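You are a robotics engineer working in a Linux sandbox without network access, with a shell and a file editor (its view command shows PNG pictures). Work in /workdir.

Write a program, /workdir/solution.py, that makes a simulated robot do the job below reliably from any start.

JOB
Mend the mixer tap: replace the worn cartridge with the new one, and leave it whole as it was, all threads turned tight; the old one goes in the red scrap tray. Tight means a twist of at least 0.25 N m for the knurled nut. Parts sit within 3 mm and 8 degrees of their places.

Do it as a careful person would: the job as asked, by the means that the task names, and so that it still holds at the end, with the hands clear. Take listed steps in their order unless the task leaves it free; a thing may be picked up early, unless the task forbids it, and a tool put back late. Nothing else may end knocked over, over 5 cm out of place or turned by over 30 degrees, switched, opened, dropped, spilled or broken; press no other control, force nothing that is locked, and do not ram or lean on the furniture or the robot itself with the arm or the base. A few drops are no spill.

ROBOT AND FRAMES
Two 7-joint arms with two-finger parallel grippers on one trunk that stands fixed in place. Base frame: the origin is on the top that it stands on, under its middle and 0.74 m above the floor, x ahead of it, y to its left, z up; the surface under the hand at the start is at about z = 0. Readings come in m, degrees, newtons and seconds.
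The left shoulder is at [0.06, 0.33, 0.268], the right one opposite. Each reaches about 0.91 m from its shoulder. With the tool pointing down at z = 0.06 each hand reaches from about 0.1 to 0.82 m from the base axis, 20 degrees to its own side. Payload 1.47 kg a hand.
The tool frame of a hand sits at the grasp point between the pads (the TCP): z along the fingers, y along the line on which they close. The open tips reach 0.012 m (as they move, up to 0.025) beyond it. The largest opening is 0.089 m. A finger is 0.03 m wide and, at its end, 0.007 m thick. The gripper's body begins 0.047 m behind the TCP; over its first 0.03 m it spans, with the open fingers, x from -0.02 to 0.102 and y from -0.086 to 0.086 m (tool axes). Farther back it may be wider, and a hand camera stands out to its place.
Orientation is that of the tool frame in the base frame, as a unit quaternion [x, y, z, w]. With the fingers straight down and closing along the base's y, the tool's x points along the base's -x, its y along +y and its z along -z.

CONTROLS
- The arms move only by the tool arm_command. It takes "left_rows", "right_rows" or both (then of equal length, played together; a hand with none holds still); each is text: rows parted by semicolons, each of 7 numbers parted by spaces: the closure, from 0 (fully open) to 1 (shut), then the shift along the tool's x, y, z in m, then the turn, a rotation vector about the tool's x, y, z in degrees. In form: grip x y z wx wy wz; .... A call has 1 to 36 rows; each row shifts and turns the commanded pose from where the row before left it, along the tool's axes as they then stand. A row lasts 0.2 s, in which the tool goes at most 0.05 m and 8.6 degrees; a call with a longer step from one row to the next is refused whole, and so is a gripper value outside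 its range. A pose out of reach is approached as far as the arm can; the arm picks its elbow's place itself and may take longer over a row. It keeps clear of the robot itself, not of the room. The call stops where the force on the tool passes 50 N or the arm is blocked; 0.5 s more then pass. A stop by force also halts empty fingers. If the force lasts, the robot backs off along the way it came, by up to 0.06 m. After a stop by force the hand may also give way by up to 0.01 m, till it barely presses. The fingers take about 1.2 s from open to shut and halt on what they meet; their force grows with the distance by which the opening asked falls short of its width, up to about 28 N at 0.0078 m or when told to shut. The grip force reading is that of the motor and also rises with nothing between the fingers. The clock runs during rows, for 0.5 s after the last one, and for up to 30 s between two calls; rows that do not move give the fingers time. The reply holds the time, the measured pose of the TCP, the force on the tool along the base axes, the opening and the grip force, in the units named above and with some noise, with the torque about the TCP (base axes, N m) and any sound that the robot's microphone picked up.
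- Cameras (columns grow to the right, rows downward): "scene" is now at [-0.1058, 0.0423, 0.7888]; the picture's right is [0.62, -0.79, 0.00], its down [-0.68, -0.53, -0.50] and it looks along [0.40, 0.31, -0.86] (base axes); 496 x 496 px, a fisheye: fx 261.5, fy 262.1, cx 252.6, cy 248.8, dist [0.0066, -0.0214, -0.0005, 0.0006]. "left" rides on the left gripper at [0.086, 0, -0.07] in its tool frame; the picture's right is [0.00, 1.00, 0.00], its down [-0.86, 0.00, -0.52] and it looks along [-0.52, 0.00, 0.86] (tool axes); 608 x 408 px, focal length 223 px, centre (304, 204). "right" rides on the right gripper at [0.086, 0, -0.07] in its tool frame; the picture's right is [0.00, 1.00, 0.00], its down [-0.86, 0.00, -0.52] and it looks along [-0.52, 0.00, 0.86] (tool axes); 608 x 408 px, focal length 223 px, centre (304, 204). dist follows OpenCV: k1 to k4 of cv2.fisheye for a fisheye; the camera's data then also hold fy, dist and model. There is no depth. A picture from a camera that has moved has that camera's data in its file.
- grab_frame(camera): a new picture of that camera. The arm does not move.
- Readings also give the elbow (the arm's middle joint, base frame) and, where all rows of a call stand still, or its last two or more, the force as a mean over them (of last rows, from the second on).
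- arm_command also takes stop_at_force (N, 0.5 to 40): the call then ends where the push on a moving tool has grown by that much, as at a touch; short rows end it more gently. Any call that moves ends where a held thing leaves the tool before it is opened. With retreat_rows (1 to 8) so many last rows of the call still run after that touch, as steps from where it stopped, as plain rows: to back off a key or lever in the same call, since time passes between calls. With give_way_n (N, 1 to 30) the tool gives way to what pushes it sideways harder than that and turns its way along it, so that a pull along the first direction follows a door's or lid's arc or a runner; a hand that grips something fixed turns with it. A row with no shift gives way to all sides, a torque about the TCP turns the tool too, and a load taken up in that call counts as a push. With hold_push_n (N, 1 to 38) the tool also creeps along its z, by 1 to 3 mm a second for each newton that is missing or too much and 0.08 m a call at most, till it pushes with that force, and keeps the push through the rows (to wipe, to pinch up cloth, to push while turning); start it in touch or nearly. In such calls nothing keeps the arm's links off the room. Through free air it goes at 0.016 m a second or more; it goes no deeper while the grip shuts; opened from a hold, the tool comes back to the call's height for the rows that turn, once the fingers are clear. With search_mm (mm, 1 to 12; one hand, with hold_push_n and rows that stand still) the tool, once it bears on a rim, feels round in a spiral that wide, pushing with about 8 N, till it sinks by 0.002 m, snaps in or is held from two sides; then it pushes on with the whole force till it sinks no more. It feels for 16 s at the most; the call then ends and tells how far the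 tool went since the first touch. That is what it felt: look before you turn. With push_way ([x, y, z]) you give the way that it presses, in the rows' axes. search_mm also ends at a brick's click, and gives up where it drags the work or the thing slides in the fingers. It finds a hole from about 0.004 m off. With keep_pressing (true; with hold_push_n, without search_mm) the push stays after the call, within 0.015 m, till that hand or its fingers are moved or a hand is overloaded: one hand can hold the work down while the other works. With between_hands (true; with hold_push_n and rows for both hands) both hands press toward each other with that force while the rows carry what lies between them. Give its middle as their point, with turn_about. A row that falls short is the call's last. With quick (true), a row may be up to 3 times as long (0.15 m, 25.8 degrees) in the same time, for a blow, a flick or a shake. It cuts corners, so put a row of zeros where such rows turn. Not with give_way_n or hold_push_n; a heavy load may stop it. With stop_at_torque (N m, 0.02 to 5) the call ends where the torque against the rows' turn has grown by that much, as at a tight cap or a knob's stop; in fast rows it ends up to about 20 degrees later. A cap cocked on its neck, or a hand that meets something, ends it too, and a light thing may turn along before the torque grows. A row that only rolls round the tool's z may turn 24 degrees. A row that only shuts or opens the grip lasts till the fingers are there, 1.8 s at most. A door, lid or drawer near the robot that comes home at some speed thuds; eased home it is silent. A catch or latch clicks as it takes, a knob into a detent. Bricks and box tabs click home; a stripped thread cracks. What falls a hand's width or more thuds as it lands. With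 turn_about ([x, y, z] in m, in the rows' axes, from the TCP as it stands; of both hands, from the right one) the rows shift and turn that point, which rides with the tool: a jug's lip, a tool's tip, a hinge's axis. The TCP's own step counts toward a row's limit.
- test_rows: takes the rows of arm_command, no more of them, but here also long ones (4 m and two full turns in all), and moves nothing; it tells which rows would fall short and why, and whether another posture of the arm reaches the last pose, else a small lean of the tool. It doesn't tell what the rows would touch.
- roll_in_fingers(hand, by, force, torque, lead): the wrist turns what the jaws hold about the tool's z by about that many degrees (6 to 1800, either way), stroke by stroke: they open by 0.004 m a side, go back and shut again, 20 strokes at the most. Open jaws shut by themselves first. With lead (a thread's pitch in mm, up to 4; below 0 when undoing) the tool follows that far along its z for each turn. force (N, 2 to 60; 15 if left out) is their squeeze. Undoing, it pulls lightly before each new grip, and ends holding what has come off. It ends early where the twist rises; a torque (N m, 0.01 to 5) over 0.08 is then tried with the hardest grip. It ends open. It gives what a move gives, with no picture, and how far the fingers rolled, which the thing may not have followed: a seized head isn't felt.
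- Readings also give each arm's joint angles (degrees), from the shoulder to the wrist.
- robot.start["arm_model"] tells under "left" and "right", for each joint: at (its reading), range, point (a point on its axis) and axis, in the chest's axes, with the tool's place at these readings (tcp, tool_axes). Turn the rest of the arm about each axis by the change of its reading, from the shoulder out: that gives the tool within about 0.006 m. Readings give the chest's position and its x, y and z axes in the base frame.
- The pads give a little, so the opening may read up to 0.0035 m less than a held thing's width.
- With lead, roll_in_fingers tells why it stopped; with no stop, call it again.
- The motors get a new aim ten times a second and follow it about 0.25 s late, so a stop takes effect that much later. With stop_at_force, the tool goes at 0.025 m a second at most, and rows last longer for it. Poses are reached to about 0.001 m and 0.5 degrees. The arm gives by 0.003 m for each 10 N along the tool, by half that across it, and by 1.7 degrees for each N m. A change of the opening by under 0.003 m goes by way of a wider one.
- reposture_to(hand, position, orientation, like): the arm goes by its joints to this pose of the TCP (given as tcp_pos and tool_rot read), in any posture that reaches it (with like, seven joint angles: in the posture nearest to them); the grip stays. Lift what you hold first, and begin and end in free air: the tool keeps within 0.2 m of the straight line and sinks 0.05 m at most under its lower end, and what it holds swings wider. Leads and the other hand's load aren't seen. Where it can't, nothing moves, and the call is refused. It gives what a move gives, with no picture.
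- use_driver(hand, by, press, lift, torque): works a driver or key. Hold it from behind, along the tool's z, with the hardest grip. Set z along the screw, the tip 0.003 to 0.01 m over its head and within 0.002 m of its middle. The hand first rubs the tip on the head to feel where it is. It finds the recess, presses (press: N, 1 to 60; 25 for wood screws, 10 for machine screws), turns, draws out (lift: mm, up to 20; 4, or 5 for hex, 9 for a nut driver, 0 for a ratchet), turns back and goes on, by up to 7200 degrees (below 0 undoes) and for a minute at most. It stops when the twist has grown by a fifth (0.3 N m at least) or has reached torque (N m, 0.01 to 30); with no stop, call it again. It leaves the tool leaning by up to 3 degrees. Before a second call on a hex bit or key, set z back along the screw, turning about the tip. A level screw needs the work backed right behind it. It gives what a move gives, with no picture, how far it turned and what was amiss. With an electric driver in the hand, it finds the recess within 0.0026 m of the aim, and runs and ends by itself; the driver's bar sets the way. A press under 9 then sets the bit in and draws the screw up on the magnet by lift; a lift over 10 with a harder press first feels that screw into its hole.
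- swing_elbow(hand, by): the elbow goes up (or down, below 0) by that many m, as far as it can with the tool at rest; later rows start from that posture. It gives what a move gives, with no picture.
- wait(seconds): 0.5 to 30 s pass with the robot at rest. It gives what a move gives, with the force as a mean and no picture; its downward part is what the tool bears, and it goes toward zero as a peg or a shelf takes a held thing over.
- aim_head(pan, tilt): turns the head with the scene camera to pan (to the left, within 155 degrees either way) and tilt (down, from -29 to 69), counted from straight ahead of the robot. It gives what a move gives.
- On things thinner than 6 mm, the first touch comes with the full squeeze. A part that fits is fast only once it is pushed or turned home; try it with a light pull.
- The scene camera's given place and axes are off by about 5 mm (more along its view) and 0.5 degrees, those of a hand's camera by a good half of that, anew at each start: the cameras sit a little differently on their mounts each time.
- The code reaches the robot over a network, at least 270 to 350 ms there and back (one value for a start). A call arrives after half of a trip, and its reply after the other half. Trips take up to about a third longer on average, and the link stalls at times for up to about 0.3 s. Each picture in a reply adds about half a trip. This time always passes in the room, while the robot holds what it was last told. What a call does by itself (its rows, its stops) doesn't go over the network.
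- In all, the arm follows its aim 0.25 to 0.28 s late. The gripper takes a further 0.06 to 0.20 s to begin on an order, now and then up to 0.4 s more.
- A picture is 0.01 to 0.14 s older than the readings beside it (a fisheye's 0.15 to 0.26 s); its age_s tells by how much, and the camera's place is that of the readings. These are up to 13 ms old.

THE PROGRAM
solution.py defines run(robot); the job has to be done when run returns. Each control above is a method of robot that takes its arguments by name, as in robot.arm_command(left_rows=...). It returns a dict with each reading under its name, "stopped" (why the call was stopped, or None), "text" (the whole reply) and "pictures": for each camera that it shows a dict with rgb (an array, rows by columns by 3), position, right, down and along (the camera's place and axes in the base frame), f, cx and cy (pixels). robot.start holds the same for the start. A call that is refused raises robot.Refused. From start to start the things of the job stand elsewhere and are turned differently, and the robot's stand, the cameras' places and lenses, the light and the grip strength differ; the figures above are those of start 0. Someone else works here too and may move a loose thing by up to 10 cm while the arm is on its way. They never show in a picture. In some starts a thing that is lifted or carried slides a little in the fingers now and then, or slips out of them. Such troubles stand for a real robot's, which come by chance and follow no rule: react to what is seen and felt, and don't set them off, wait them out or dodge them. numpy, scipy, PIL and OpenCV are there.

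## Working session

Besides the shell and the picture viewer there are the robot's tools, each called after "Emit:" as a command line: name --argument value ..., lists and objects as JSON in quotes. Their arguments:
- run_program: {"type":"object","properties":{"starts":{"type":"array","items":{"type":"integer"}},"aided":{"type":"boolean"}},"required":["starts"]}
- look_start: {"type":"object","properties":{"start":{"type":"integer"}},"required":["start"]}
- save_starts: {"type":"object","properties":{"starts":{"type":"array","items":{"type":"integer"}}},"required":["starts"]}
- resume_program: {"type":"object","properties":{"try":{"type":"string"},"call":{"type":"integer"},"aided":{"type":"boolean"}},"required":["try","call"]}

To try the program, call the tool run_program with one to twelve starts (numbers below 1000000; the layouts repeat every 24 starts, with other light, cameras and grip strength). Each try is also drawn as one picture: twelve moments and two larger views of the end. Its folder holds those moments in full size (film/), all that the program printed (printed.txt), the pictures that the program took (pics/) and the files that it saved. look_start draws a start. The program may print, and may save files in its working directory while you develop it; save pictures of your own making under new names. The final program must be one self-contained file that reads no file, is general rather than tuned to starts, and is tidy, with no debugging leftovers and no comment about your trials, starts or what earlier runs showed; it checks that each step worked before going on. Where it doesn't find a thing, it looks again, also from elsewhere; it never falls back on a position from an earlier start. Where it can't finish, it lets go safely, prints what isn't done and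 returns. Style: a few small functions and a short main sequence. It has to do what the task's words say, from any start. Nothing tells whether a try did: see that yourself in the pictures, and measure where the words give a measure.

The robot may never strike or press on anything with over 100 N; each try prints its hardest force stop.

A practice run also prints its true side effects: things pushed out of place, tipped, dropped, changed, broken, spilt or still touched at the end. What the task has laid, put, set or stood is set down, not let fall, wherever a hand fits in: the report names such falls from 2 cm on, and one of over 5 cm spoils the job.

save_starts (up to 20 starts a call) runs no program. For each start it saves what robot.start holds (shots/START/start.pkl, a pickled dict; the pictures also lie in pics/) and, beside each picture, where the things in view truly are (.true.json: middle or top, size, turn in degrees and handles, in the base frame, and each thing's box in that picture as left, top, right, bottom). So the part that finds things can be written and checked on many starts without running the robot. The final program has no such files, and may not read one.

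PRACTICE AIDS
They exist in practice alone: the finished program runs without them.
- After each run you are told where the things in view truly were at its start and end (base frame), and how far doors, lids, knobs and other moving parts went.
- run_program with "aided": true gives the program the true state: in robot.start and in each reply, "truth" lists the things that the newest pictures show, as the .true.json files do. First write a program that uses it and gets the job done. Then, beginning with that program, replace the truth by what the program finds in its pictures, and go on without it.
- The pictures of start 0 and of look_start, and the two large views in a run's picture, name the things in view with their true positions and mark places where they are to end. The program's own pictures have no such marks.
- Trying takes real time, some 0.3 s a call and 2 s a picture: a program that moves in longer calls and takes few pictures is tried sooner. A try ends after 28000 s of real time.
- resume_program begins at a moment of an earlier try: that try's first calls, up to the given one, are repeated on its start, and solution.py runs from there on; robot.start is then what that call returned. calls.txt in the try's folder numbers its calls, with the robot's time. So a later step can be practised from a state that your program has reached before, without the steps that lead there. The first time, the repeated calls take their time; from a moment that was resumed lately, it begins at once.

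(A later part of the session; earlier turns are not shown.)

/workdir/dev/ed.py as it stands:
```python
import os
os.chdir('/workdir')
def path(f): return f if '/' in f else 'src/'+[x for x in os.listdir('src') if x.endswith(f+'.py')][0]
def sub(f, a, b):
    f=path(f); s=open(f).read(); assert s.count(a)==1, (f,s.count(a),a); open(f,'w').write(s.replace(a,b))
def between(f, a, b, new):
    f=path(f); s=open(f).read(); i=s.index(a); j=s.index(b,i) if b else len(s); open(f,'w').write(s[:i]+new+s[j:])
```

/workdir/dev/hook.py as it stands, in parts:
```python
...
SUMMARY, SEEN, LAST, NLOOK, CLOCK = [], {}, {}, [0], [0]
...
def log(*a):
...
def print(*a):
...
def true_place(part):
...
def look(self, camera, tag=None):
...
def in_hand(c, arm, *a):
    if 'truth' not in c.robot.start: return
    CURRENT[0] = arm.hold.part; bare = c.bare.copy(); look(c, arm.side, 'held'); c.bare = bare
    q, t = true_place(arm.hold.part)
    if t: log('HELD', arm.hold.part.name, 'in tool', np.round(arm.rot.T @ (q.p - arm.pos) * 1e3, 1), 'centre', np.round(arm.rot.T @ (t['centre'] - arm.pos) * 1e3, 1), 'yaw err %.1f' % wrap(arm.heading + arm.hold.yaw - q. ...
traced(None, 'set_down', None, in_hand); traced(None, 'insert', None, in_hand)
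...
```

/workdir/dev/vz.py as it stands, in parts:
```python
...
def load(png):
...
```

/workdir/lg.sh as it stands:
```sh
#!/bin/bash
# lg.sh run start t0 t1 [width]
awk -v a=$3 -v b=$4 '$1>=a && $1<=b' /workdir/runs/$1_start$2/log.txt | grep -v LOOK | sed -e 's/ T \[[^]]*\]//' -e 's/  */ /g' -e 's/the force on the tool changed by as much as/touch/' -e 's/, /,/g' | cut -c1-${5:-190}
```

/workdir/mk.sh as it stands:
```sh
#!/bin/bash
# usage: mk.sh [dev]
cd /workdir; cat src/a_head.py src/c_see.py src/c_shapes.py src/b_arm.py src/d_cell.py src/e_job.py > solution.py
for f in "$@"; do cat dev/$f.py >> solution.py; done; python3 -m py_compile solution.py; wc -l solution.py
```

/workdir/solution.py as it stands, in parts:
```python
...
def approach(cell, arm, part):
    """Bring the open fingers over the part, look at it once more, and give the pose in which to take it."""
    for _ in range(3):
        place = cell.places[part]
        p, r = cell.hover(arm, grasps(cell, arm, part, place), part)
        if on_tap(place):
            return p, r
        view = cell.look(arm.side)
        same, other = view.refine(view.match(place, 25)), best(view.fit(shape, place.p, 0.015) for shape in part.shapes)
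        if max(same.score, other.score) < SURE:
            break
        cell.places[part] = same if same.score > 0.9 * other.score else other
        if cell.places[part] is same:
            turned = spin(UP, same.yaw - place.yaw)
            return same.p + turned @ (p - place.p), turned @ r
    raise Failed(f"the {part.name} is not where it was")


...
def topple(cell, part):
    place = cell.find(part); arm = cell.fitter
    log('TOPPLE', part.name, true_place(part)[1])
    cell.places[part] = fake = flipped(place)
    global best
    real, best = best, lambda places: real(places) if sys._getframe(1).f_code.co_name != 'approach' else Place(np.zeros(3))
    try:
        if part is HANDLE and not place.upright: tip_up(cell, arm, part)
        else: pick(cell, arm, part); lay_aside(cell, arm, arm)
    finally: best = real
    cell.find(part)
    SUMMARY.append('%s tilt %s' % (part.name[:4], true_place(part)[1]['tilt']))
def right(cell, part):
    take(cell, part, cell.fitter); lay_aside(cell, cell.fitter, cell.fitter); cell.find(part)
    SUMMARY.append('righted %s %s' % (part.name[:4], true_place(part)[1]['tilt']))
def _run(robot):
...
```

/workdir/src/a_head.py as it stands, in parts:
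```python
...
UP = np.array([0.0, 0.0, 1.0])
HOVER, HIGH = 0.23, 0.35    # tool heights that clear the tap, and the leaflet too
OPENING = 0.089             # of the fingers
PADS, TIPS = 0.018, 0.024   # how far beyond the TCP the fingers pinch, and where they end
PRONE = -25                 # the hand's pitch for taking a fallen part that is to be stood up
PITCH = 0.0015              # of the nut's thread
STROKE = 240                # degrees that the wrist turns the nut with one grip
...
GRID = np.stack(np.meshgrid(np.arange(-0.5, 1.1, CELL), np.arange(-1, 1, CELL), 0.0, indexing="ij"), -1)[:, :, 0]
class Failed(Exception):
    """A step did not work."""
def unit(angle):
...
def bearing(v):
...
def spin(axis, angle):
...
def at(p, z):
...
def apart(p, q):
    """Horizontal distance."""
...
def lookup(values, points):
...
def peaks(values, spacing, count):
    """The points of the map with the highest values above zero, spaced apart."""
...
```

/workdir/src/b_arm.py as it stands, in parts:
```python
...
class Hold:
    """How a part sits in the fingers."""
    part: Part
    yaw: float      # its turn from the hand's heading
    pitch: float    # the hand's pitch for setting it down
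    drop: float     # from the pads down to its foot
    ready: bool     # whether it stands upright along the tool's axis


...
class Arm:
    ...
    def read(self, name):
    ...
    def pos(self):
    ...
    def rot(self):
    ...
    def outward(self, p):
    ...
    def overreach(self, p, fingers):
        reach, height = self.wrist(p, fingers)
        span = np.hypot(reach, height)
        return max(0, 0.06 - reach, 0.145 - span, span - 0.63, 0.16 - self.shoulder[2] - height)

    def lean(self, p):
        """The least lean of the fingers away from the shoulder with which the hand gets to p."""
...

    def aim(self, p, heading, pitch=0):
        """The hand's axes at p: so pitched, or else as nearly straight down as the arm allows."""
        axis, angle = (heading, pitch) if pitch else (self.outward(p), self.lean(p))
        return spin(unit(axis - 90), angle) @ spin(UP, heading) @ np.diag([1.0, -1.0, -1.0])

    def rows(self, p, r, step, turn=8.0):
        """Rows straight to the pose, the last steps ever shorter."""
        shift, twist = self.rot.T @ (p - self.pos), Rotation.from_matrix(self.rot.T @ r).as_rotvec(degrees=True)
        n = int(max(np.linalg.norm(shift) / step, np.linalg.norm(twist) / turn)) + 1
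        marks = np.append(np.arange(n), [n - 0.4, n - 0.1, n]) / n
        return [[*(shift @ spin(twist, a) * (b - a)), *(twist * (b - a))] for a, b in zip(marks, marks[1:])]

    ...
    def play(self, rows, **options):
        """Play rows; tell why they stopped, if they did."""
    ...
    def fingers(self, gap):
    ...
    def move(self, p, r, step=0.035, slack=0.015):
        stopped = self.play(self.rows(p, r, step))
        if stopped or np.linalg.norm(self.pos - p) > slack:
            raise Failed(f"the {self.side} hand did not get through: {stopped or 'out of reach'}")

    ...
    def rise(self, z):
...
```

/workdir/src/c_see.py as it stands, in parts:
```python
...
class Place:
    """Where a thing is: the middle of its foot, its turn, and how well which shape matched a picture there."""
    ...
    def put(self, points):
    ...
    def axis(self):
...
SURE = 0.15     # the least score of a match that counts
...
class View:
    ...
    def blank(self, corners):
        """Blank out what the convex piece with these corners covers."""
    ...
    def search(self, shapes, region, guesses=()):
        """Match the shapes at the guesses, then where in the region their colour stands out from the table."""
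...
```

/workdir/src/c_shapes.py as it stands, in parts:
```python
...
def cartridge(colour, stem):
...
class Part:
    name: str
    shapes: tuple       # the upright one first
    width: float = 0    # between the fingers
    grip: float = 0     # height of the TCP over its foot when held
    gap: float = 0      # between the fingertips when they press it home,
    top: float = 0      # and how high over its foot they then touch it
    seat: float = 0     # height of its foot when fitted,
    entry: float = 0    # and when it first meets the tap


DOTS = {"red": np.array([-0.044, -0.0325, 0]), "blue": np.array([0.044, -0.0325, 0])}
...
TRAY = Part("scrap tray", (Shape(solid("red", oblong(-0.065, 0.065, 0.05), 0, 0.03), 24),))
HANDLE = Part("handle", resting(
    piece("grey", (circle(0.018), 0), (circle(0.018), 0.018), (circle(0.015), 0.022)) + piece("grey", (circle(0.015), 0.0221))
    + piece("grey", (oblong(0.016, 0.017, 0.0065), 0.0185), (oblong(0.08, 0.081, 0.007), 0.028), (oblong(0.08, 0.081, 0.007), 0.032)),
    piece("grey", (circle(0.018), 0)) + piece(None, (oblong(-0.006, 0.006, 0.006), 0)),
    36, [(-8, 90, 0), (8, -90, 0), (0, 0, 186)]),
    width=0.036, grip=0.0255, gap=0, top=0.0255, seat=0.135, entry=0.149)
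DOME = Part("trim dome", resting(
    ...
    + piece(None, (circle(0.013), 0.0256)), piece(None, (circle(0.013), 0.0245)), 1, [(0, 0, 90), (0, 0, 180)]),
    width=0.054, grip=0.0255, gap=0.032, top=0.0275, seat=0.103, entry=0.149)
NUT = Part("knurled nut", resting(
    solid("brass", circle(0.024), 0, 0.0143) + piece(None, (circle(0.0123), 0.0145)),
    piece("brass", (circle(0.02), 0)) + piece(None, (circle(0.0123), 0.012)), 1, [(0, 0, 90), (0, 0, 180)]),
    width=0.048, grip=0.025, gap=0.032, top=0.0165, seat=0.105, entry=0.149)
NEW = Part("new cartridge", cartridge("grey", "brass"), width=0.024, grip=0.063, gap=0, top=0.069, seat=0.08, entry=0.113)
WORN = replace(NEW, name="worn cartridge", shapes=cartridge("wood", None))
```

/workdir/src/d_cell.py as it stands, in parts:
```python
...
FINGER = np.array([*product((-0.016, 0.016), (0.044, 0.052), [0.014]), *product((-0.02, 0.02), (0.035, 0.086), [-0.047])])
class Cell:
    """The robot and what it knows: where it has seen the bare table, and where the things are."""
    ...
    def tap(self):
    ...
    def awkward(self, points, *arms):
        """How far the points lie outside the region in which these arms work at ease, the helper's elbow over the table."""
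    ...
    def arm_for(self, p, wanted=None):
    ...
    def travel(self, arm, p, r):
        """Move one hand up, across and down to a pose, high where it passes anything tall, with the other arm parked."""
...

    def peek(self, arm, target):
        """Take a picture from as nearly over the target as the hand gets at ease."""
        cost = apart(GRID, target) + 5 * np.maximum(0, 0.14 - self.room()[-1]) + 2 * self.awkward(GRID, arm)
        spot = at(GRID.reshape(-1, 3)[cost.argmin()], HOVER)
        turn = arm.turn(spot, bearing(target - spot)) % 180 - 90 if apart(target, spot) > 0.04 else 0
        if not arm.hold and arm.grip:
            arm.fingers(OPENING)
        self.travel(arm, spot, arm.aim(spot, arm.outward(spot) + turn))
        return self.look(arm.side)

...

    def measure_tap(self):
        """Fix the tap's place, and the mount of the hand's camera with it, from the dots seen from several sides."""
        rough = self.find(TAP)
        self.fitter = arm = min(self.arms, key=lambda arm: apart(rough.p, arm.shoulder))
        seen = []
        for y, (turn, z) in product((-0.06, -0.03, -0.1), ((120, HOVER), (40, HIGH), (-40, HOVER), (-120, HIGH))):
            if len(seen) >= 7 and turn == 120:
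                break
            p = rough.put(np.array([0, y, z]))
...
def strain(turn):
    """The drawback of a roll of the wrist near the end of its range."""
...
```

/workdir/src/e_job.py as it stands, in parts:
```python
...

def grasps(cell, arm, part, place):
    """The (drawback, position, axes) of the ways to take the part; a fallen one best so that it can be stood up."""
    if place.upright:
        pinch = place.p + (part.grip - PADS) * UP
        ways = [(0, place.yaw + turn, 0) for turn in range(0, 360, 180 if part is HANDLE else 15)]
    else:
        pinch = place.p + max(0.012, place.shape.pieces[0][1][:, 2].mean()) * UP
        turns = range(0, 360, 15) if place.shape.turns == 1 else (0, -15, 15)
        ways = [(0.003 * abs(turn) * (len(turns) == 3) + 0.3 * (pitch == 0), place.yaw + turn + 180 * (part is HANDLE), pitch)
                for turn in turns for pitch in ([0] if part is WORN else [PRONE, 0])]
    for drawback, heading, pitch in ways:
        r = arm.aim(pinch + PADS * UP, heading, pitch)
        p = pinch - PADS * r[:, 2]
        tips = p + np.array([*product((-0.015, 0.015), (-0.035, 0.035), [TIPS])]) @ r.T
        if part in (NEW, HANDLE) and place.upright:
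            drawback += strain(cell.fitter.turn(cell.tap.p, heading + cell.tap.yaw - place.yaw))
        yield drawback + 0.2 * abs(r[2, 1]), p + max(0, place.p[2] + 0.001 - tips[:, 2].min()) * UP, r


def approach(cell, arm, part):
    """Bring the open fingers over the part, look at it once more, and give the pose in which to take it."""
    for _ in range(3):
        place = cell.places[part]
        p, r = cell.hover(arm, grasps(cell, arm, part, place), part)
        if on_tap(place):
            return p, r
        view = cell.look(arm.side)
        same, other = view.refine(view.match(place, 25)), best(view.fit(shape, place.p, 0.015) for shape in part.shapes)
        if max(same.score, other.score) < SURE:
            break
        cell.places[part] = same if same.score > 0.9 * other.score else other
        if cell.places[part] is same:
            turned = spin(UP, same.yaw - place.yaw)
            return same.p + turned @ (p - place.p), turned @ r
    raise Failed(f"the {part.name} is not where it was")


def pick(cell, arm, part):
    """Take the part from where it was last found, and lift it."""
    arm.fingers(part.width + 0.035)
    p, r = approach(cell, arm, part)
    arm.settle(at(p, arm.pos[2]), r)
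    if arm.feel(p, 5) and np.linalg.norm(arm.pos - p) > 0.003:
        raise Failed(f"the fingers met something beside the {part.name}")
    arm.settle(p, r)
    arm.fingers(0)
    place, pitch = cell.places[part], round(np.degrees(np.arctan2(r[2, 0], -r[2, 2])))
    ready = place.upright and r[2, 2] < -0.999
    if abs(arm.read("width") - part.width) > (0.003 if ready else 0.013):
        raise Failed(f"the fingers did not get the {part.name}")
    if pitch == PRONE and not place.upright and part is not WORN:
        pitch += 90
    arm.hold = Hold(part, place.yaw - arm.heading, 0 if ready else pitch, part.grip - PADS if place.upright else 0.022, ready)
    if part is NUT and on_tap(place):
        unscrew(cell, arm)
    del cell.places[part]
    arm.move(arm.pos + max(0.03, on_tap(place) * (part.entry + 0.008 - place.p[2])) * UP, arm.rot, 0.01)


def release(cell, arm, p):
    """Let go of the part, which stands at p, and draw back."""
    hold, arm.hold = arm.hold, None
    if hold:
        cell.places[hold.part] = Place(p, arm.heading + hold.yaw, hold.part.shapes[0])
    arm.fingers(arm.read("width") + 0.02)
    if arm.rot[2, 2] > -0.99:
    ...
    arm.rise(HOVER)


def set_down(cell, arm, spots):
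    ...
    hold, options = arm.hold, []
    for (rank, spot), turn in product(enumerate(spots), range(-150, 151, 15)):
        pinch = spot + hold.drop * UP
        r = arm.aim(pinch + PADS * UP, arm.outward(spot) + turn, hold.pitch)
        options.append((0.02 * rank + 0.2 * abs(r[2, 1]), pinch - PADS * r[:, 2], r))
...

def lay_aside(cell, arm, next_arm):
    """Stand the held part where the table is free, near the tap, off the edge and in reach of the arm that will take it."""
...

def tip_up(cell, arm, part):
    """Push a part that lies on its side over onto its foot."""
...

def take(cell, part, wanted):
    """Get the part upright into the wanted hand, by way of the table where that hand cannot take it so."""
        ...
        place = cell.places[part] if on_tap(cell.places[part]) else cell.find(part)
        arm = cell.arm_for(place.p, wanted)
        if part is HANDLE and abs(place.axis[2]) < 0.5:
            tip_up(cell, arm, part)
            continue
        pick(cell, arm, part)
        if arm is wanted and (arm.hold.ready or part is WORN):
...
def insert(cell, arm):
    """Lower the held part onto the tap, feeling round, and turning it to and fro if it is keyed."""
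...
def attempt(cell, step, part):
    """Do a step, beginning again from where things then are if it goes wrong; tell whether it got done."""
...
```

```bash
cd /workdir; python3 -c "
import cv2,numpy as np
a,b=cv2.imread('v/m_10.png'),cv2.imread('v/m_t5.png'); print(a.shape,b.shape)
cv2.imwrite('v/m.png',np.vstack([a[:200],b[:200]]))"
```

```text
(400, 1800, 3) (200, 1800, 3)
```

View /workdir/v/m.png

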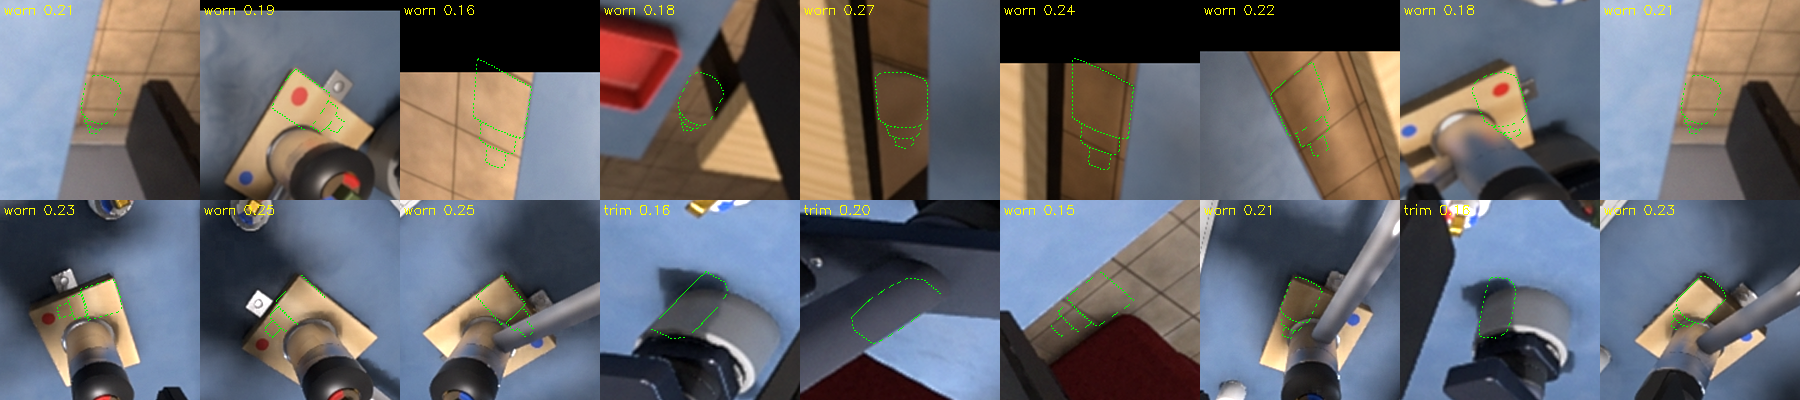

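```bash
cd /workdir; python3 - <<'E'
import sys; sys.path.insert(0,'dev')
from ed import *
sub('head','''PRONE = -25                 # the hand's pitch for taking a fallen part that is to be stood up
''','''PRONE, RAISED = -25, 65     # the hand's pitch for taking a fallen part, and for standing it up
BANKED = 55                 # its tilt to the side for standing up a part that it holds by top and foot
''')
sub('shapes','''    entry: float = 0    # and when it first meets the tap
''','''    entry: float = 0    # and when it first meets the tap
    sure: float = SURE  # more for a part whose colour is common in the room
''')
sub('shapes','seat=0.135, entry=0.149)','seat=0.135, entry=0.149, sure=0.2)')
sub('shapes','seat=0.103, entry=0.149)','seat=0.103, entry=0.149, sure=0.2)')
sub('shapes','shapes=cartridge("wood", None))','shapes=cartridge("wood", None), sure=0.2)')
sub('arm','''    pitch: float    # the hand's pitch for setting it down
''','''    tilt: tuple     # the hand's pitch and bank for setting it down
''')
sub('arm','0.06 - reach','0.085 - reach')
between('arm','    def aim(','    def rows(','''    def aim(self, p, heading, pitch=0, bank=0):
        """The hand's axes at p: so tilted, or else as nearly straight down as the arm allows."""
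        tilt = pitch * unit(heading - 90) + bank * unit(heading) if pitch or bank else self.lean(p) * unit(self.outward(p) - 90)
        return spin(tilt, 1) @ spin(UP, heading) @ np.diag([1.0, -1.0, -1.0])

''')
sub('arm','''        stopped = self.play(self.rows(p, r, step))
''','''        """Go straight to a pose; downward among the things, slowly and ready to stop."""
        guard = {"stop_at_force": 12} if p[2] < min(HOVER, self.pos[2]) - 0.03 else {}
        stopped = self.play(self.rows(p, r, step), **guard)
''')
between('cell','    def peek(','    def measure_tap(','''    def peek(self, arm, target, aside):
        """Take a picture from as nearly over the target as the hand gets at ease, at least so far aside from its last place."""
        cost = apart(GRID, target) + 5 * np.maximum(0, 0.14 - self.room()[-1]) + 2 * self.awkward(GRID, arm)
        spot = at(GRID.reshape(-1, 3)[np.argmin(cost + (apart(GRID, arm.pos) < aside))], HOVER)
        turn = arm.turn(spot, bearing(target - spot)) % 180 - 90 if apart(target, spot) > 0.04 else 0
        if not arm.hold and arm.grip:
            arm.fingers(OPENING)
        self.travel(arm, spot, arm.aim(spot, arm.outward(spot) + turn))
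        view = self.look(arm.side)
        for side in -1, 1:
            view.blank(arm.pos + FINGER * (1, side, 1) @ arm.rot.T)
        return view

    def sight(self, part, arm, target, aside):
        """The best match of a thing around the target, where no other known thing is."""
        view = self.peek(arm, target, aside)
        for other in set(self.places) - {part, TRAY}:
            for colour, corners in self.places[other].shape.pieces:
                if colour != "wood" or part is WORN:
                    view.blank(self.places[other].put(corners))
        return view.search(part.shapes, self.table & (apart(GRID, arm.pos) < 0.35), [target])

    def find(self, part, holder=None):
        """Look for a thing where it was or seemed to be, then ever farther around. A new place has to be seen twice."""
        targets = [at(self.places[part].p, 0)] if part in self.places else list(self.hints.get(part, []))
        targets += sorted(peaks(self.room()[0] - 0.06, 0.2, 14), key=lambda p: apart(p, targets[0] if targets else 0))
        for target in targets:
            with suppress(Failed):
                for aside in 0, 0.06, 0.06:
                    place = self.sight(part, holder or self.arm_for(target, self.fitter), target, aside)
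                    if place.score < part.sure or not lookup(self.table, place.p):
                        break
                    if apart(place.p, target) < 0.02:
                        self.places[part] = place
                        return place
                    target = place.p
        raise Failed(f"the {part.name} is nowhere to be seen")

''')
between('job','def grasps(','def approach(','''def best_grip(part, place):
    """The height of the pinch, the turns of the hand from the part, and the pitch, that suit the way the part lies."""
    if place.upright:
        return part.grip - PADS, range(0, 360, 180 if part is HANDLE else 15), 0
    if place.axis[2] < -0.5:
        return (0.017, (90, 270), PRONE) if part is HANDLE else (0.012, range(0, 360, 15), PRONE)
    if part is HANDLE:
        return 0.029, (0, 180), 0
    return place.shape.pieces[0][1][:, 2].mean(), (0, -15, 15), 0 if part is WORN else PRONE


def grasps(cell, arm, part, place):
    """The (drawback, position, axes) of the ways to take the part."""
    height, turns, best_pitch = best_grip(part, place)
    pinch = place.p + height * UP
    for turn, pitch in product(turns, (0, PRONE)):
        r = arm.aim(pinch + PADS * UP, place.yaw + turn, pitch)
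        p = pinch - PADS * r[:, 2]
        tips = p + np.array([*product((-0.015, 0.015), (-0.035, 0.035), [TIPS])]) @ r.T
        drawback = 0.2 * (pitch != best_pitch) + 0.2 * abs(r[2, 1]) + 0.2 * abs(place.axis @ r[:, 1])
        if part in (NEW, HANDLE) and place.upright:
            drawback += strain(cell.fitter.turn(cell.tap.p, cell.tap.yaw + turn))
        yield drawback, p + max(0, place.p[2] + 0.001 - tips[:, 2].min()) * UP, r


''')
between('job','    place, pitch = cell.places[part], round','    if part is NUT and on_tap','''    arm.hold = hold_on(arm, part, cell.places[part])
''')
sub('job','''def pick(''','''def hold_on(arm, part, place):
    """Check the grip, and tell how the part sits in it and how the hand has to tilt to stand it up."""
    x, y, z = arm.rot.T @ place.axis
    ready = place.upright and z < -0.998
    if abs(arm.read("width") - part.width) > (0.003 if ready else 0.018):
        raise Failed(f"the fingers did not get the {part.name}")
    if place.upright or part is WORN:
        tilt = (0 if ready else round(np.degrees(np.arcsin(arm.rot[2, 0]))), 0)
    else:
        tilt = (0, -BANKED * np.sign(y)) if abs(y) > 0.7 else (RAISED, 0)
    return Hold(part, place.yaw - arm.heading, tilt, part.grip - PADS if place.upright else 0.022, ready)


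def pick(''')
sub('job','    x, y, z = arm.rot.T','    _, y, z = arm.rot.T')
sub('job','arm.read("width") + 0.02)','arm.read("width") + 0.016)')
sub('job','range(-150, 151, 15)','range(-135, 136, 15)')
sub('job','arm.outward(spot) + turn, hold.pitch)','arm.outward(spot) + turn, *hold.tilt)')
between('job','def tip_up(','def take(','')
sub('job','''        arm = cell.arm_for(place.p, wanted)
        if part is HANDLE and abs(place.axis[2]) < 0.5:
            tip_up(cell, arm, part)
            continue
''','''        arm = cell.arm_for(place.p, wanted)
''')
sub('dev/hook.py',"'pitch %.1f' % arm.hold.pitch","'tilt', arm.hold.tilt")
E
cat > dev/exp1.py <<'E'

# ======== experiment: let the parts fall and right them again
def spill(cell, part):
    arm = cell.fitter; take(cell, part, arm); rng = np.random.default_rng(int(abs(cell.tap.p[0]) * 1e6) + len(SUMMARY))
    room = cell.room()
    spot = peaks(2 + 8 * np.minimum(room[0], 0.15) + np.minimum(cell.inset, 0.3) - apart(GRID, cell.tap.p) - 5 * cell.awkward(GRID, arm), 0.1, 1)[0]
    p = at(spot, HOVER); cell.travel(arm, p, arm.aim(p, arm.outward(p) + 90))
    if part is HANDLE:
        r = arm.aim(p, arm.heading, 0, 65 * rng.choice([-1, 1])); p = at(p, 0.08 + 0.06 * rng.random())
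        if r[:, 2] @ unit(arm.outward(p)) > 0: cell.travel(arm, at(p, HOVER), arm.aim(p, arm.outward(p) - 90)); r = spin(UP, 180) @ r
        arm.move(p, r)
    arm.hold = None; arm.fingers(OPENING); arm.rise(HOVER); cell.places[part] = Place(spot, 0, part.shapes[0])
    cell.find(part); SUMMARY.append('%s tilt %s' % (part.name[:4], true_place(part)[1]['tilt']))
def right(cell, part):
    take(cell, part, cell.fitter); lay_aside(cell, cell.fitter, cell.fitter); cell.find(part)
    SUMMARY.append('righted %s' % true_place(part)[1]['tilt'])
def _run(robot):
    cell = Cell(robot)
    global print
    def print(*a):
        log('PRINT', *a); SUMMARY.append('%d:' % CLOCK[0] + ' '.join(map(str, a))[:90])
        if len(SUMMARY) > 14 or 'nowhere' in SUMMARY[-1]: raise KeyboardInterrupt
    attempt(cell, inspect, NEW)
    for k in range(3):
        attempt(cell, spill, HANDLE)
        if not cell.places[HANDLE].upright: attempt(cell, right, HANDLE)
E
./mk.sh hook exp1
```

```text
1110 solution.py
```

```bash
cd /workdir; sed -i 's/z < -0.998/z < -0.999/' src/e_job.py; ./mk.sh hook exp1
```

```text
1110 solution.py
```

Emit:
run_program --starts '[0,5,12]' --aided true

```text
start 0: the program ran to its end; ended at 114 s after 48 calls; force stops 0; side effects: mt lever is still touched; picture: runs/024_start0/film.png
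truly, at the start (base frame, m): new cartridge middle [0.764, 0.199, 0.035], turned -131.0 degrees; tap handle middle [0.548, 0.065, 0.15], turned 180.0 degrees; trim dome middle [0.58, 0.065, 0.117], turned 180.0 degrees; scrap top [0.02, 0.195, 0.004], turned 176.0 degrees; leaflet middle [0.548, -0.216, 0.133], turned 162.0 degrees
truly, at the end (base frame, m): new cartridge middle [0.764, 0.199, 0.035], turned -131.0 degrees; tap handle middle [0.548, 0.065, 0.151], turned 180.0 degrees; trim dome middle [0.58, 0.065, 0.117], turned 180.0 degrees; scrap top [0.02, 0.195, 0.004], turned 176.0 degrees; leaflet middle [0.548, -0.216, 0.133], turned 162.0 degrees
['tap err [-0.6 -0.8] 0.1', 'ile "solution.py", line 806, in take\n    pick(cell, arm, part)\n    ~~~~^^^^^^^^^^^^^^^^^\n  File "solution.py", line 1036, in g\n    r = f(*a, **k)\n  File "solution.py", line 766, in pick\n    arm.move(arm.pos + max(0.03, on_tap(place) * (part.entry + 0.008 - place.p[2])) * UP, arm.rot, 0.01)\n                                        ^^^^^\nNameError: name \'place\' is not defined. Did you mean: \'Place\'?\n'] cpu 20 t 113

start 5: the program ran to its end; ended at 125 s after 54 calls; force stops 0; side effects: mt lever is still touched; picture: runs/024_start5/film.png
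truly, at the start (base frame, m): new cartridge middle [0.199, 0.001, 0.035], turned -94.0 degrees; tap handle middle [0.274, -0.224, 0.15], turned -45.0 degrees; trim dome middle [0.251, -0.202, 0.117], turned -45.0 degrees; scrap top [0.555, -0.69, 0.004], turned -49.0 degrees; leaflet middle [0.508, -0.122, 0.133], turned -47.0 degrees
truly, at the end (base frame, m): new cartridge middle [0.199, 0.001, 0.035], turned -94.0 degrees; tap handle middle [0.274, -0.225, 0.151], turned -45.0 degrees; trim dome middle [0.251, -0.202, 0.117], turned -45.0 degrees; scrap top [0.555, -0.69, 0.004], turned -49.0 degrees; leaflet middle [0.508, -0.122, 0.133], turned -47.0 degrees
['tap err [-0.3  0.5] 0.1', 'ile "solution.py", line 806, in take\n    pick(cell, arm, part)\n    ~~~~^^^^^^^^^^^^^^^^^\n  File "solution.py", line 1036, in g\n    r = f(*a, **k)\n  File "solution.py", line 766, in pick\n    arm.move(arm.pos + max(0.03, on_tap(place) * (part.entry + 0.008 - place.p[2])) * UP, arm.rot, 0.01)\n                                        ^^^^^\nNameError: name \'place\' is not defined. Did you mean: \'Place\'?\n'] cpu 24 t 124

start 12: the program ran to its end; ended at 109 s after 49 calls; force stops 0; side effects: mt lever is still touched; picture: runs/024_start12/film.png
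truly, at the start (base frame, m): new cartridge middle [0.072, -0.09, 0.035], turned 177.0 degrees; tap handle middle [0.235, -0.152, 0.15], turned -90.0 degrees; trim dome middle [0.235, -0.12, 0.117], turned -90.0 degrees; leaflet middle [0.544, -0.181, 0.133], turned -70.0 degrees
truly, at the end (base frame, m): new cartridge middle [0.072, -0.09, 0.035], turned 177.0 degrees; tap handle middle [0.235, -0.152, 0.151], turned -90.0 degrees; trim dome middle [0.235, -0.12, 0.117], turned -90.0 degrees; leaflet middle [0.544, -0.181, 0.133], turned -70.0 degrees
['tap err [1.2 0.1] -0.0', 'ile "solution.py", line 806, in take\n    pick(cell, arm, part)\n    ~~~~^^^^^^^^^^^^^^^^^\n  File "solution.py", line 1036, in g\n    r = f(*a, **k)\n  File "solution.py", line 766, in pick\n    arm.move(arm.pos + max(0.03, on_tap(place) * (part.entry + 0.008 - place.p[2])) * UP, arm.rot, 0.01)\n                                        ^^^^^\nNameError: name \'place\' is not defined. Did you mean: \'Place\'?\n'] cpu 16 t 109
```

```bash
cd /workdir; python3 - <<'E'
import sys; sys.path.insert(0,'dev')
from ed import *
sub('job','''    arm.hold = hold_on(arm, part, cell.places[part])
''','''    place = cell.places[part]
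    arm.hold = hold_on(arm, part, place)
''')
E
cat > dev/names.py <<'E'
import symtable,builtins,ast
src=open('solution.py').read(); top=symtable.symtable(src,'s','exec')
defined={s.get_name() for s in top.get_symbols() if s.is_assigned() or s.is_imported() or s.is_namespace()}|set(dir(builtins))
used=set()
def walk(t):
    for s in t.get_symbols():
        if s.is_referenced() and (s.is_global() or t is top):
            used.add(s.get_name())
            if s.get_name() not in defined: print('UNDEFINED',s.get_name(),'in',t.get_name())
    for c in t.get_children(): walk(c)
walk(top)
print('unused:',[n for n in defined-set(dir(builtins))-used])
E
sed -i 's/python3 -m py_compile solution.py;/python3 dev\/names.py;/' mk.sh; ./mk.sh hook exp1
```

```text
unused: ['b_survey_search']
1111 solution.py
```

Emit:
run_program --starts '[0,5,12]' --aided true

```text
start 0: the program ran to its end; ended at 389 s after 107 calls; force stops 1, the hardest at 50 N; side effects: none; picture: runs/025_start0/film.png
truly, at the start (base frame, m): new cartridge middle [0.764, 0.199, 0.035], turned -131.0 degrees; tap handle middle [0.548, 0.065, 0.15], turned 180.0 degrees; trim dome middle [0.58, 0.065, 0.117], turned 180.0 degrees; scrap top [0.02, 0.195, 0.004], turned 176.0 degrees; leaflet middle [0.548, -0.216, 0.133], turned 162.0 degrees
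truly, at the end (base frame, m): new cartridge middle [0.764, 0.199, 0.035], turned -131.0 degrees; tap handle middle [0.073, 0.256, 0.014], turned -169.0 degrees; knurled nut middle [0.58, 0.065, 0.113], turned 180.0 degrees; trim dome middle [0.58, 0.065, 0.117], turned 180.0 degrees; worn cartridge middle [0.58, 0.065, 0.115], turned 180.0 degrees; scrap top [0.019, 0.195, 0.004], turned 176.0 degrees; leaflet middle [0.548, -0.216, 0.133], turned 162.0 degrees
['tap err [-0.5 -0.7] 0.2', '107:spill handle: the handle slipped from the fingers', '372 REFUSED', '388:spill handle: the handle is nowhere to be seen', 'ABORT'] cpu 186 t 388

start 5: the program ran to its end; ended at 647 s after 262 calls; force stops 0; side effects: none; picture: runs/025_start5/film.png
truly, at the start (base frame, m): new cartridge middle [0.199, 0.001, 0.035], turned -94.0 degrees; tap handle middle [0.274, -0.224, 0.15], turned -45.0 degrees; trim dome middle [0.251, -0.202, 0.117], turned -45.0 degrees; scrap top [0.555, -0.69, 0.004], turned -49.0 degrees; leaflet middle [0.508, -0.122, 0.133], turned -47.0 degrees
truly, at the end (base frame, m): new cartridge middle [0.199, 0.001, 0.035], turned -94.0 degrees; tap handle middle [0.424, -0.503, 0.017], turned -77.0 degrees; trim dome middle [0.251, -0.202, 0.117], turned -45.0 degrees; worn cartridge middle [0.251, -0.202, 0.115], turned -45.0 degrees; scrap top [0.555, -0.69, 0.004], turned -49.0 degrees; red scrap tray middle [0.555, -0.69, 0.015], turned -49.0 degrees; leaflet middle [0.508, -0.122, 0.133], turned -47.0 degrees
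['tap err [-0.2  0.4] -0.0', '141:spill handle: the handle slipped from the fingers', 'hand tilt 90', '390:right handle: the handle slipped from the fingers', 'righted 0', 'hand tilt 0', 'hand tilt 0'] cpu 109 t 646

start 12: the program ran to its end; ended at 616 s after 253 calls; force stops 0; side effects: none; picture: runs/025_start12/film.png
truly, at the start (base frame, m): new cartridge middle [0.072, -0.09, 0.035], turned 177.0 degrees; tap handle middle [0.235, -0.152, 0.15], turned -90.0 degrees; trim dome middle [0.235, -0.12, 0.117], turned -90.0 degrees; leaflet middle [0.544, -0.181, 0.133], turned -70.0 degrees
truly, at the end (base frame, m): new cartridge middle [0.072, -0.09, 0.035], turned 177.0 degrees; tap handle middle [0.206, 0.03, 0.017], turned -1.0 degrees; trim dome middle [0.235, -0.12, 0.117], turned -90.0 degrees; worn cartridge middle [0.235, -0.12, 0.115], turned -90.0 degrees; leaflet middle [0.551, -0.182, 0.133], turned -71.0 degrees
['tap err [1.1 0.1] 0.1', 'hand tilt 174', 'righted 0', 'hand tilt 174', '484:right handle: the handle is not where it was', 'righted 0', 'hand tilt 0'] cpu 113 t 615
```

```bash
cd /workdir; ./lg.sh 025 0 92 135 170; grep -n "limit\|REFUSED" runs/025_start0/log.txt | cut -c1-260;  ./lg.sh 025 5 128 146 170; ./lg.sh 025 5 375 400 170
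```

```text
 93.4 move l [0.5806,0.0639,0.1903] h 0.3 lean 0.2 F [0.1,0.7,-0.8] w 0.0362 J [26 23 0 91 0 64 27] 
 95.2 move l [0.5802,0.0642,0.2298] h 0.3 lean 0.2 F [0.2,1.0,-1.8] w 0.0362 J [26 22 0 87 0 70 27] 
 97.7 reposture_to l [0.2493,0.1042,0.2296] h 40.0 lean 0.1 F [1.0,0.1,-0.5] w 0.0362 J [ 47 -35 2 148 1 67 88] 
 102.3 reposture_to l [0.2502,0.1039,0.2298] h 220.1 lean 0.2 F [0.3,0.1,-0.9] w 0.0362 J [ 50 -35 0 148 0 67 -89] 
 107.1 move l [0.249,0.1047,0.1391] h 220.6 lean 63.3 F [0.2,-0.9,-0.7] w 0.0 J [ 49 27 0 107 0 108 -89] heard: thud stopped in row 11 (left hand): the held thing left th
 107.1 PRINT spill handle: the handle slipped from the fingers
 108.6 fingers l [0.2493,0.1044,0.1394] h 220.6 lean 63.2 F [-0.03,0.13,0.0] w 0.0158 J [ 49 27 0 106 0 108 -89] 
 110.5 move l [0.2719,0.0769,0.1571] h 220.6 lean 63.2 F [0.6,-0.1,0.5] w 0.0158 J [ 49 32 1 96 0 114 -89] 
 113.4 move l [0.2713,0.0775,0.2307] h 220.5 lean 0.2 F [0.5,0.1,1.0] w 0.0158 J [ 48 -27 1 142 0 64 -90] 
 115.7 fingers l [0.2712,0.0775,0.2303] h 220.5 lean 0.3 F [0.09,0.12,-0.14] w 0.089 J [ 48 -27 1 142 0 64 -90] 
 118.6 reposture_to l [0.2502,0.1045,0.23] h -50.1 lean 0.1 F [-1.1,-0.2,0.3] w 0.089 J [ 48 -35 1 148 0 67 0] 
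 118.6 SEARCH handle score 0.07 shape 1 at [0.0878 0.1178 0. ] err [ -16.1 -144.2] yaw -92.6 tilt 90
 134.1 reposture_to l [0.2979,0.038,0.2296] h -50.8 lean 0.2 F [-0.6,-0.2,0.0] w 0.089 J [ 48 -17 2 134 0 63 0] 
 134.1 SEARCH handle score 0.11 shape 1 at [0.4898 0.0548 0. ] err [ 385.9 -207.2] yaw -1.9 tilt 90
121: 372.3 REFUSED reposture_to it found no way there; nothing moved {'hand': 'left', 'position': [0.44913971057167207, 0.23690481948880557, 0.35], 'orientation': [0.9931261945063125, -0.11704854456767043, 0.0, 0.0], 'like': [13.443592221793228, -14.9544310185
124: 381.2    move r [0.6556, -0.4186, 0.2826] h 267.2 lean 4.6 F [0.5, 1.6, 0.2] T [-0.2, 0.02, 0.01] w 0.0887 J [-6 24  0 76 -4 77 86] stopped in row 5 (right hand): the force on the tool passed its limit at 50
 128.7 reposture_to r [0.4659,-0.4599,0.35] h 72.0 lean 0.3 F [-0.3,-0.1,-0.8] w 0.0359 J [-15 -9 -1 107 0 82 -89] 
 131.1 move r [0.4672,-0.4597,0.2301] h 72.6 lean 0.3 F [-0.5,-1.0,-1.9] w 0.0359 J [-15 -8 -2 125 0 62 -90] 
 135.7 reposture_to r [0.466,-0.4603,0.2301] h 252.3 lean 0.2 F [-1.5,-0.5,0.3] w 0.0359 J [-18 -8 0 125 0 62 89] 
 141.5 move r [0.4647,-0.4603,0.1131] h 251.9 lean 57.6 F [-0.4,-0.2,0.2] w 0.0 J [-17 50 0 70 0 117 90] heard: thud stopped in row 9 (right hand): the held thing left th
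 141.5 PRINT spill handle: the handle slipped from the fingers
 143.2 fingers r [0.4652,-0.4606,0.1142] h 251.7 lean 57.5 F [0.0,0.02,0.0] w 0.0158 J [-17 49 0 70 0 117 90] 
 145.2 move r [0.4969,-0.4707,0.1366] h 251.7 lean 57.5 F [-0.4,0.5,0.4] w 0.0158 J [-17 58 0 51 0 127 89] 
 375.6 move r [0.4047,-0.5001,0.0927] h 8.3 lean 0.0 F [0.4,-0.2,0.0] w 0.0709 J [-23 -2 -2 145 0 37 -34] 
 377.1 move r [0.4056,-0.5005,0.0916] h 8.3 lean 0.0 F [-0.2,0.5,0.6] w 0.0709 J [-23 -2 -2 145 0 37 -34] 
 380.1 feel r [0.4053,-0.4996,0.0453] h 8.3 lean 0.0 F [-0.9,-0.7,-0.2] w 0.0709 J [-23 4 -2 146 0 28 -34] 
 381.7 move r [0.4057,-0.5013,0.048] h 8.3 lean 0.0 F [0.0,-0.8,0.8] w 0.0709 J [-23 4 -2 146 0 29 -35] 
 383.1 move r [0.4045,-0.5008,0.0466] h 7.8 lean 0.0 F [-0.3,0.6,0.6] w 0.0709 J [-23 4 -2 146 0 28 -34] 
 385.1 fingers r [0.4045,-0.5008,0.0467] h 7.8 lean 0.0 F [-0.15,-0.2,0.35] w 0.0246 J [-23 4 -2 146 0 28 -34] 
 386.9 move r [0.4056,-0.5001,0.0763] h 7.8 lean 0.0 F [-0.4,-0.4,-0.6] w 0.0246 J [-23 0 -2 145 0 34 -34] 
 386.9 HELD handle in tool [ 4.6 5. 57.3] centre [36.1 4.8 33.3] yaw err 0.1 tilt 90 tilt (0,np.float64(-55.0))
 390.0 move r [0.4057,-0.4987,0.217] h 7.8 lean 0.4 F [-0.9,-0.1,0.2] w 0.0 J [-22 -15 -3 135 0 60 -33] stopped in row 7 (right hand): the held thing left the tool; the c
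 390.0 PRINT right handle: the handle slipped from the fingers
 391.4 fingers r [0.405,-0.4984,0.216] h 7.8 lean 0.3 F [-0.06,-0.1,-0.13] w 0.0161 J [-22 -15 -3 135 0 60 -33] 
 392.9 move r [0.4047,-0.4984,0.2303] h 7.8 lean 0.2 F [-0.7,-0.3,-0.4] w 0.0161 J [-22 -16 -3 133 0 63 -33] 
 395.2 fingers r [0.4047,-0.4984,0.2299] h 7.8 lean 0.3 F [-0.11,-0.02,0.13] w 0.0883 J [-22 -16 -3 133 0 63 -33] 
 396.9 reposture_to r [0.4065,-0.4959,0.2301] h -25.7 lean 0.1 F [-0.4,1.0,-0.1] w 0.0883 J [-26 -16 0 133 0 63 0] 
 396.9 SEARCH handle score 0.36 shape 1 at [ 0.424 -0.4899 0. ] err [-1.9 5.4] yaw -0.4 tilt 90
```

```bash
cd /workdir; python3 - <<'E'
import pickle,glob
last=None
for f in sorted(glob.glob('runs/025_start12/data/*.pkl')):
    r=pickle.load(open(f,'rb')); t=[t for t in r['truth'] if t['name']=='leaflet']
    if t and t[0]['centre']!=last: last=t[0]['centre']; print(f,last,t[0]['yaw'])
E
grep "LOOK\|PICK\|STEP\|HELD\|PRINT" runs/025_start12/log.txt | cut -c1-150 | awk '/LOOK/{printf "%s:%s ",$1,$3;next}{print}' | head -60
```

```text
runs/025_start12/data/004_peek.pkl [0.544, -0.181, 0.133] -70.0
runs/025_start12/data/016_peek.pkl [0.551, -0.182, 0.133] -71.0
16.4:1 19.1:2 22.5:3 37.1:4 44.8:5 50.3:6 53.8:7 59.5:8 64.3:9 67.8:10   67.8 STEP inspect new cartridge True
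  67.8 PICK handle right
102.6:11 109.4:12  109.4 STEP spill handle True
109.4:13  109.4 PICK handle right
127.4:14 143.8:15  143.8 HELD handle in tool [11.9  0.2 46.3] centre [-0.2 31.5 28.8] yaw err -173.6 tilt 175 tilt (65, 0)
172.3:16  172.3 PICK handle right
185.5:17 201.5:18  201.5 HELD handle in tool [ 1.9 -4.5 57. ] centre [33.3 -4.6 32.9] yaw err 0.1 tilt 90 tilt (0, np.float64(55.0))
226.0:19  226.0 PICK handle right
241.1:20 257.7:21  257.7 HELD handle in tool [ 1.5  0.5 25.2] centre [-30.    0.5   8.3] yaw err -0.1 tilt 0 tilt (0, 0)
281.2:22  281.2 STEP right handle True
281.2:23  281.2 PICK handle right
295.4:24 332.6:25 339.7:26  339.7 STEP spill handle True
343.8:27  343.8 PICK handle right
370.7:28 387.2:29  387.2 HELD handle in tool [11.1 -1.1 46.2] centre [  0.3 -32.4  26.8] yaw err 177.4 tilt 175 tilt (65, 0)
419.1:30  419.1 PICK handle right
431.9:31 446.5:32  446.5 HELD handle in tool [ 2.2 -3.9 58. ] centre [-29.4  -4.2  33.1] yaw err 0.6 tilt 90 tilt (0, np.float64(55.0))
470.9:33  470.9 PICK handle right
484.6:34  484.6 PRINT right handle: the handle is not where it was
495.7:35 502.5:36  502.5 PICK handle right
516.7:37 532.3:38  532.3 HELD handle in tool [ 1.4  0.4 25.3] centre [-30.    0.4   8.2] yaw err -0.4 tilt 0 tilt (0, 0)
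554.2:39  554.2 STEP right handle True
558.9:40  558.9 PICK handle right
570.9:41 608.9:42 615.1:43  615.1 STEP spill handle True
```

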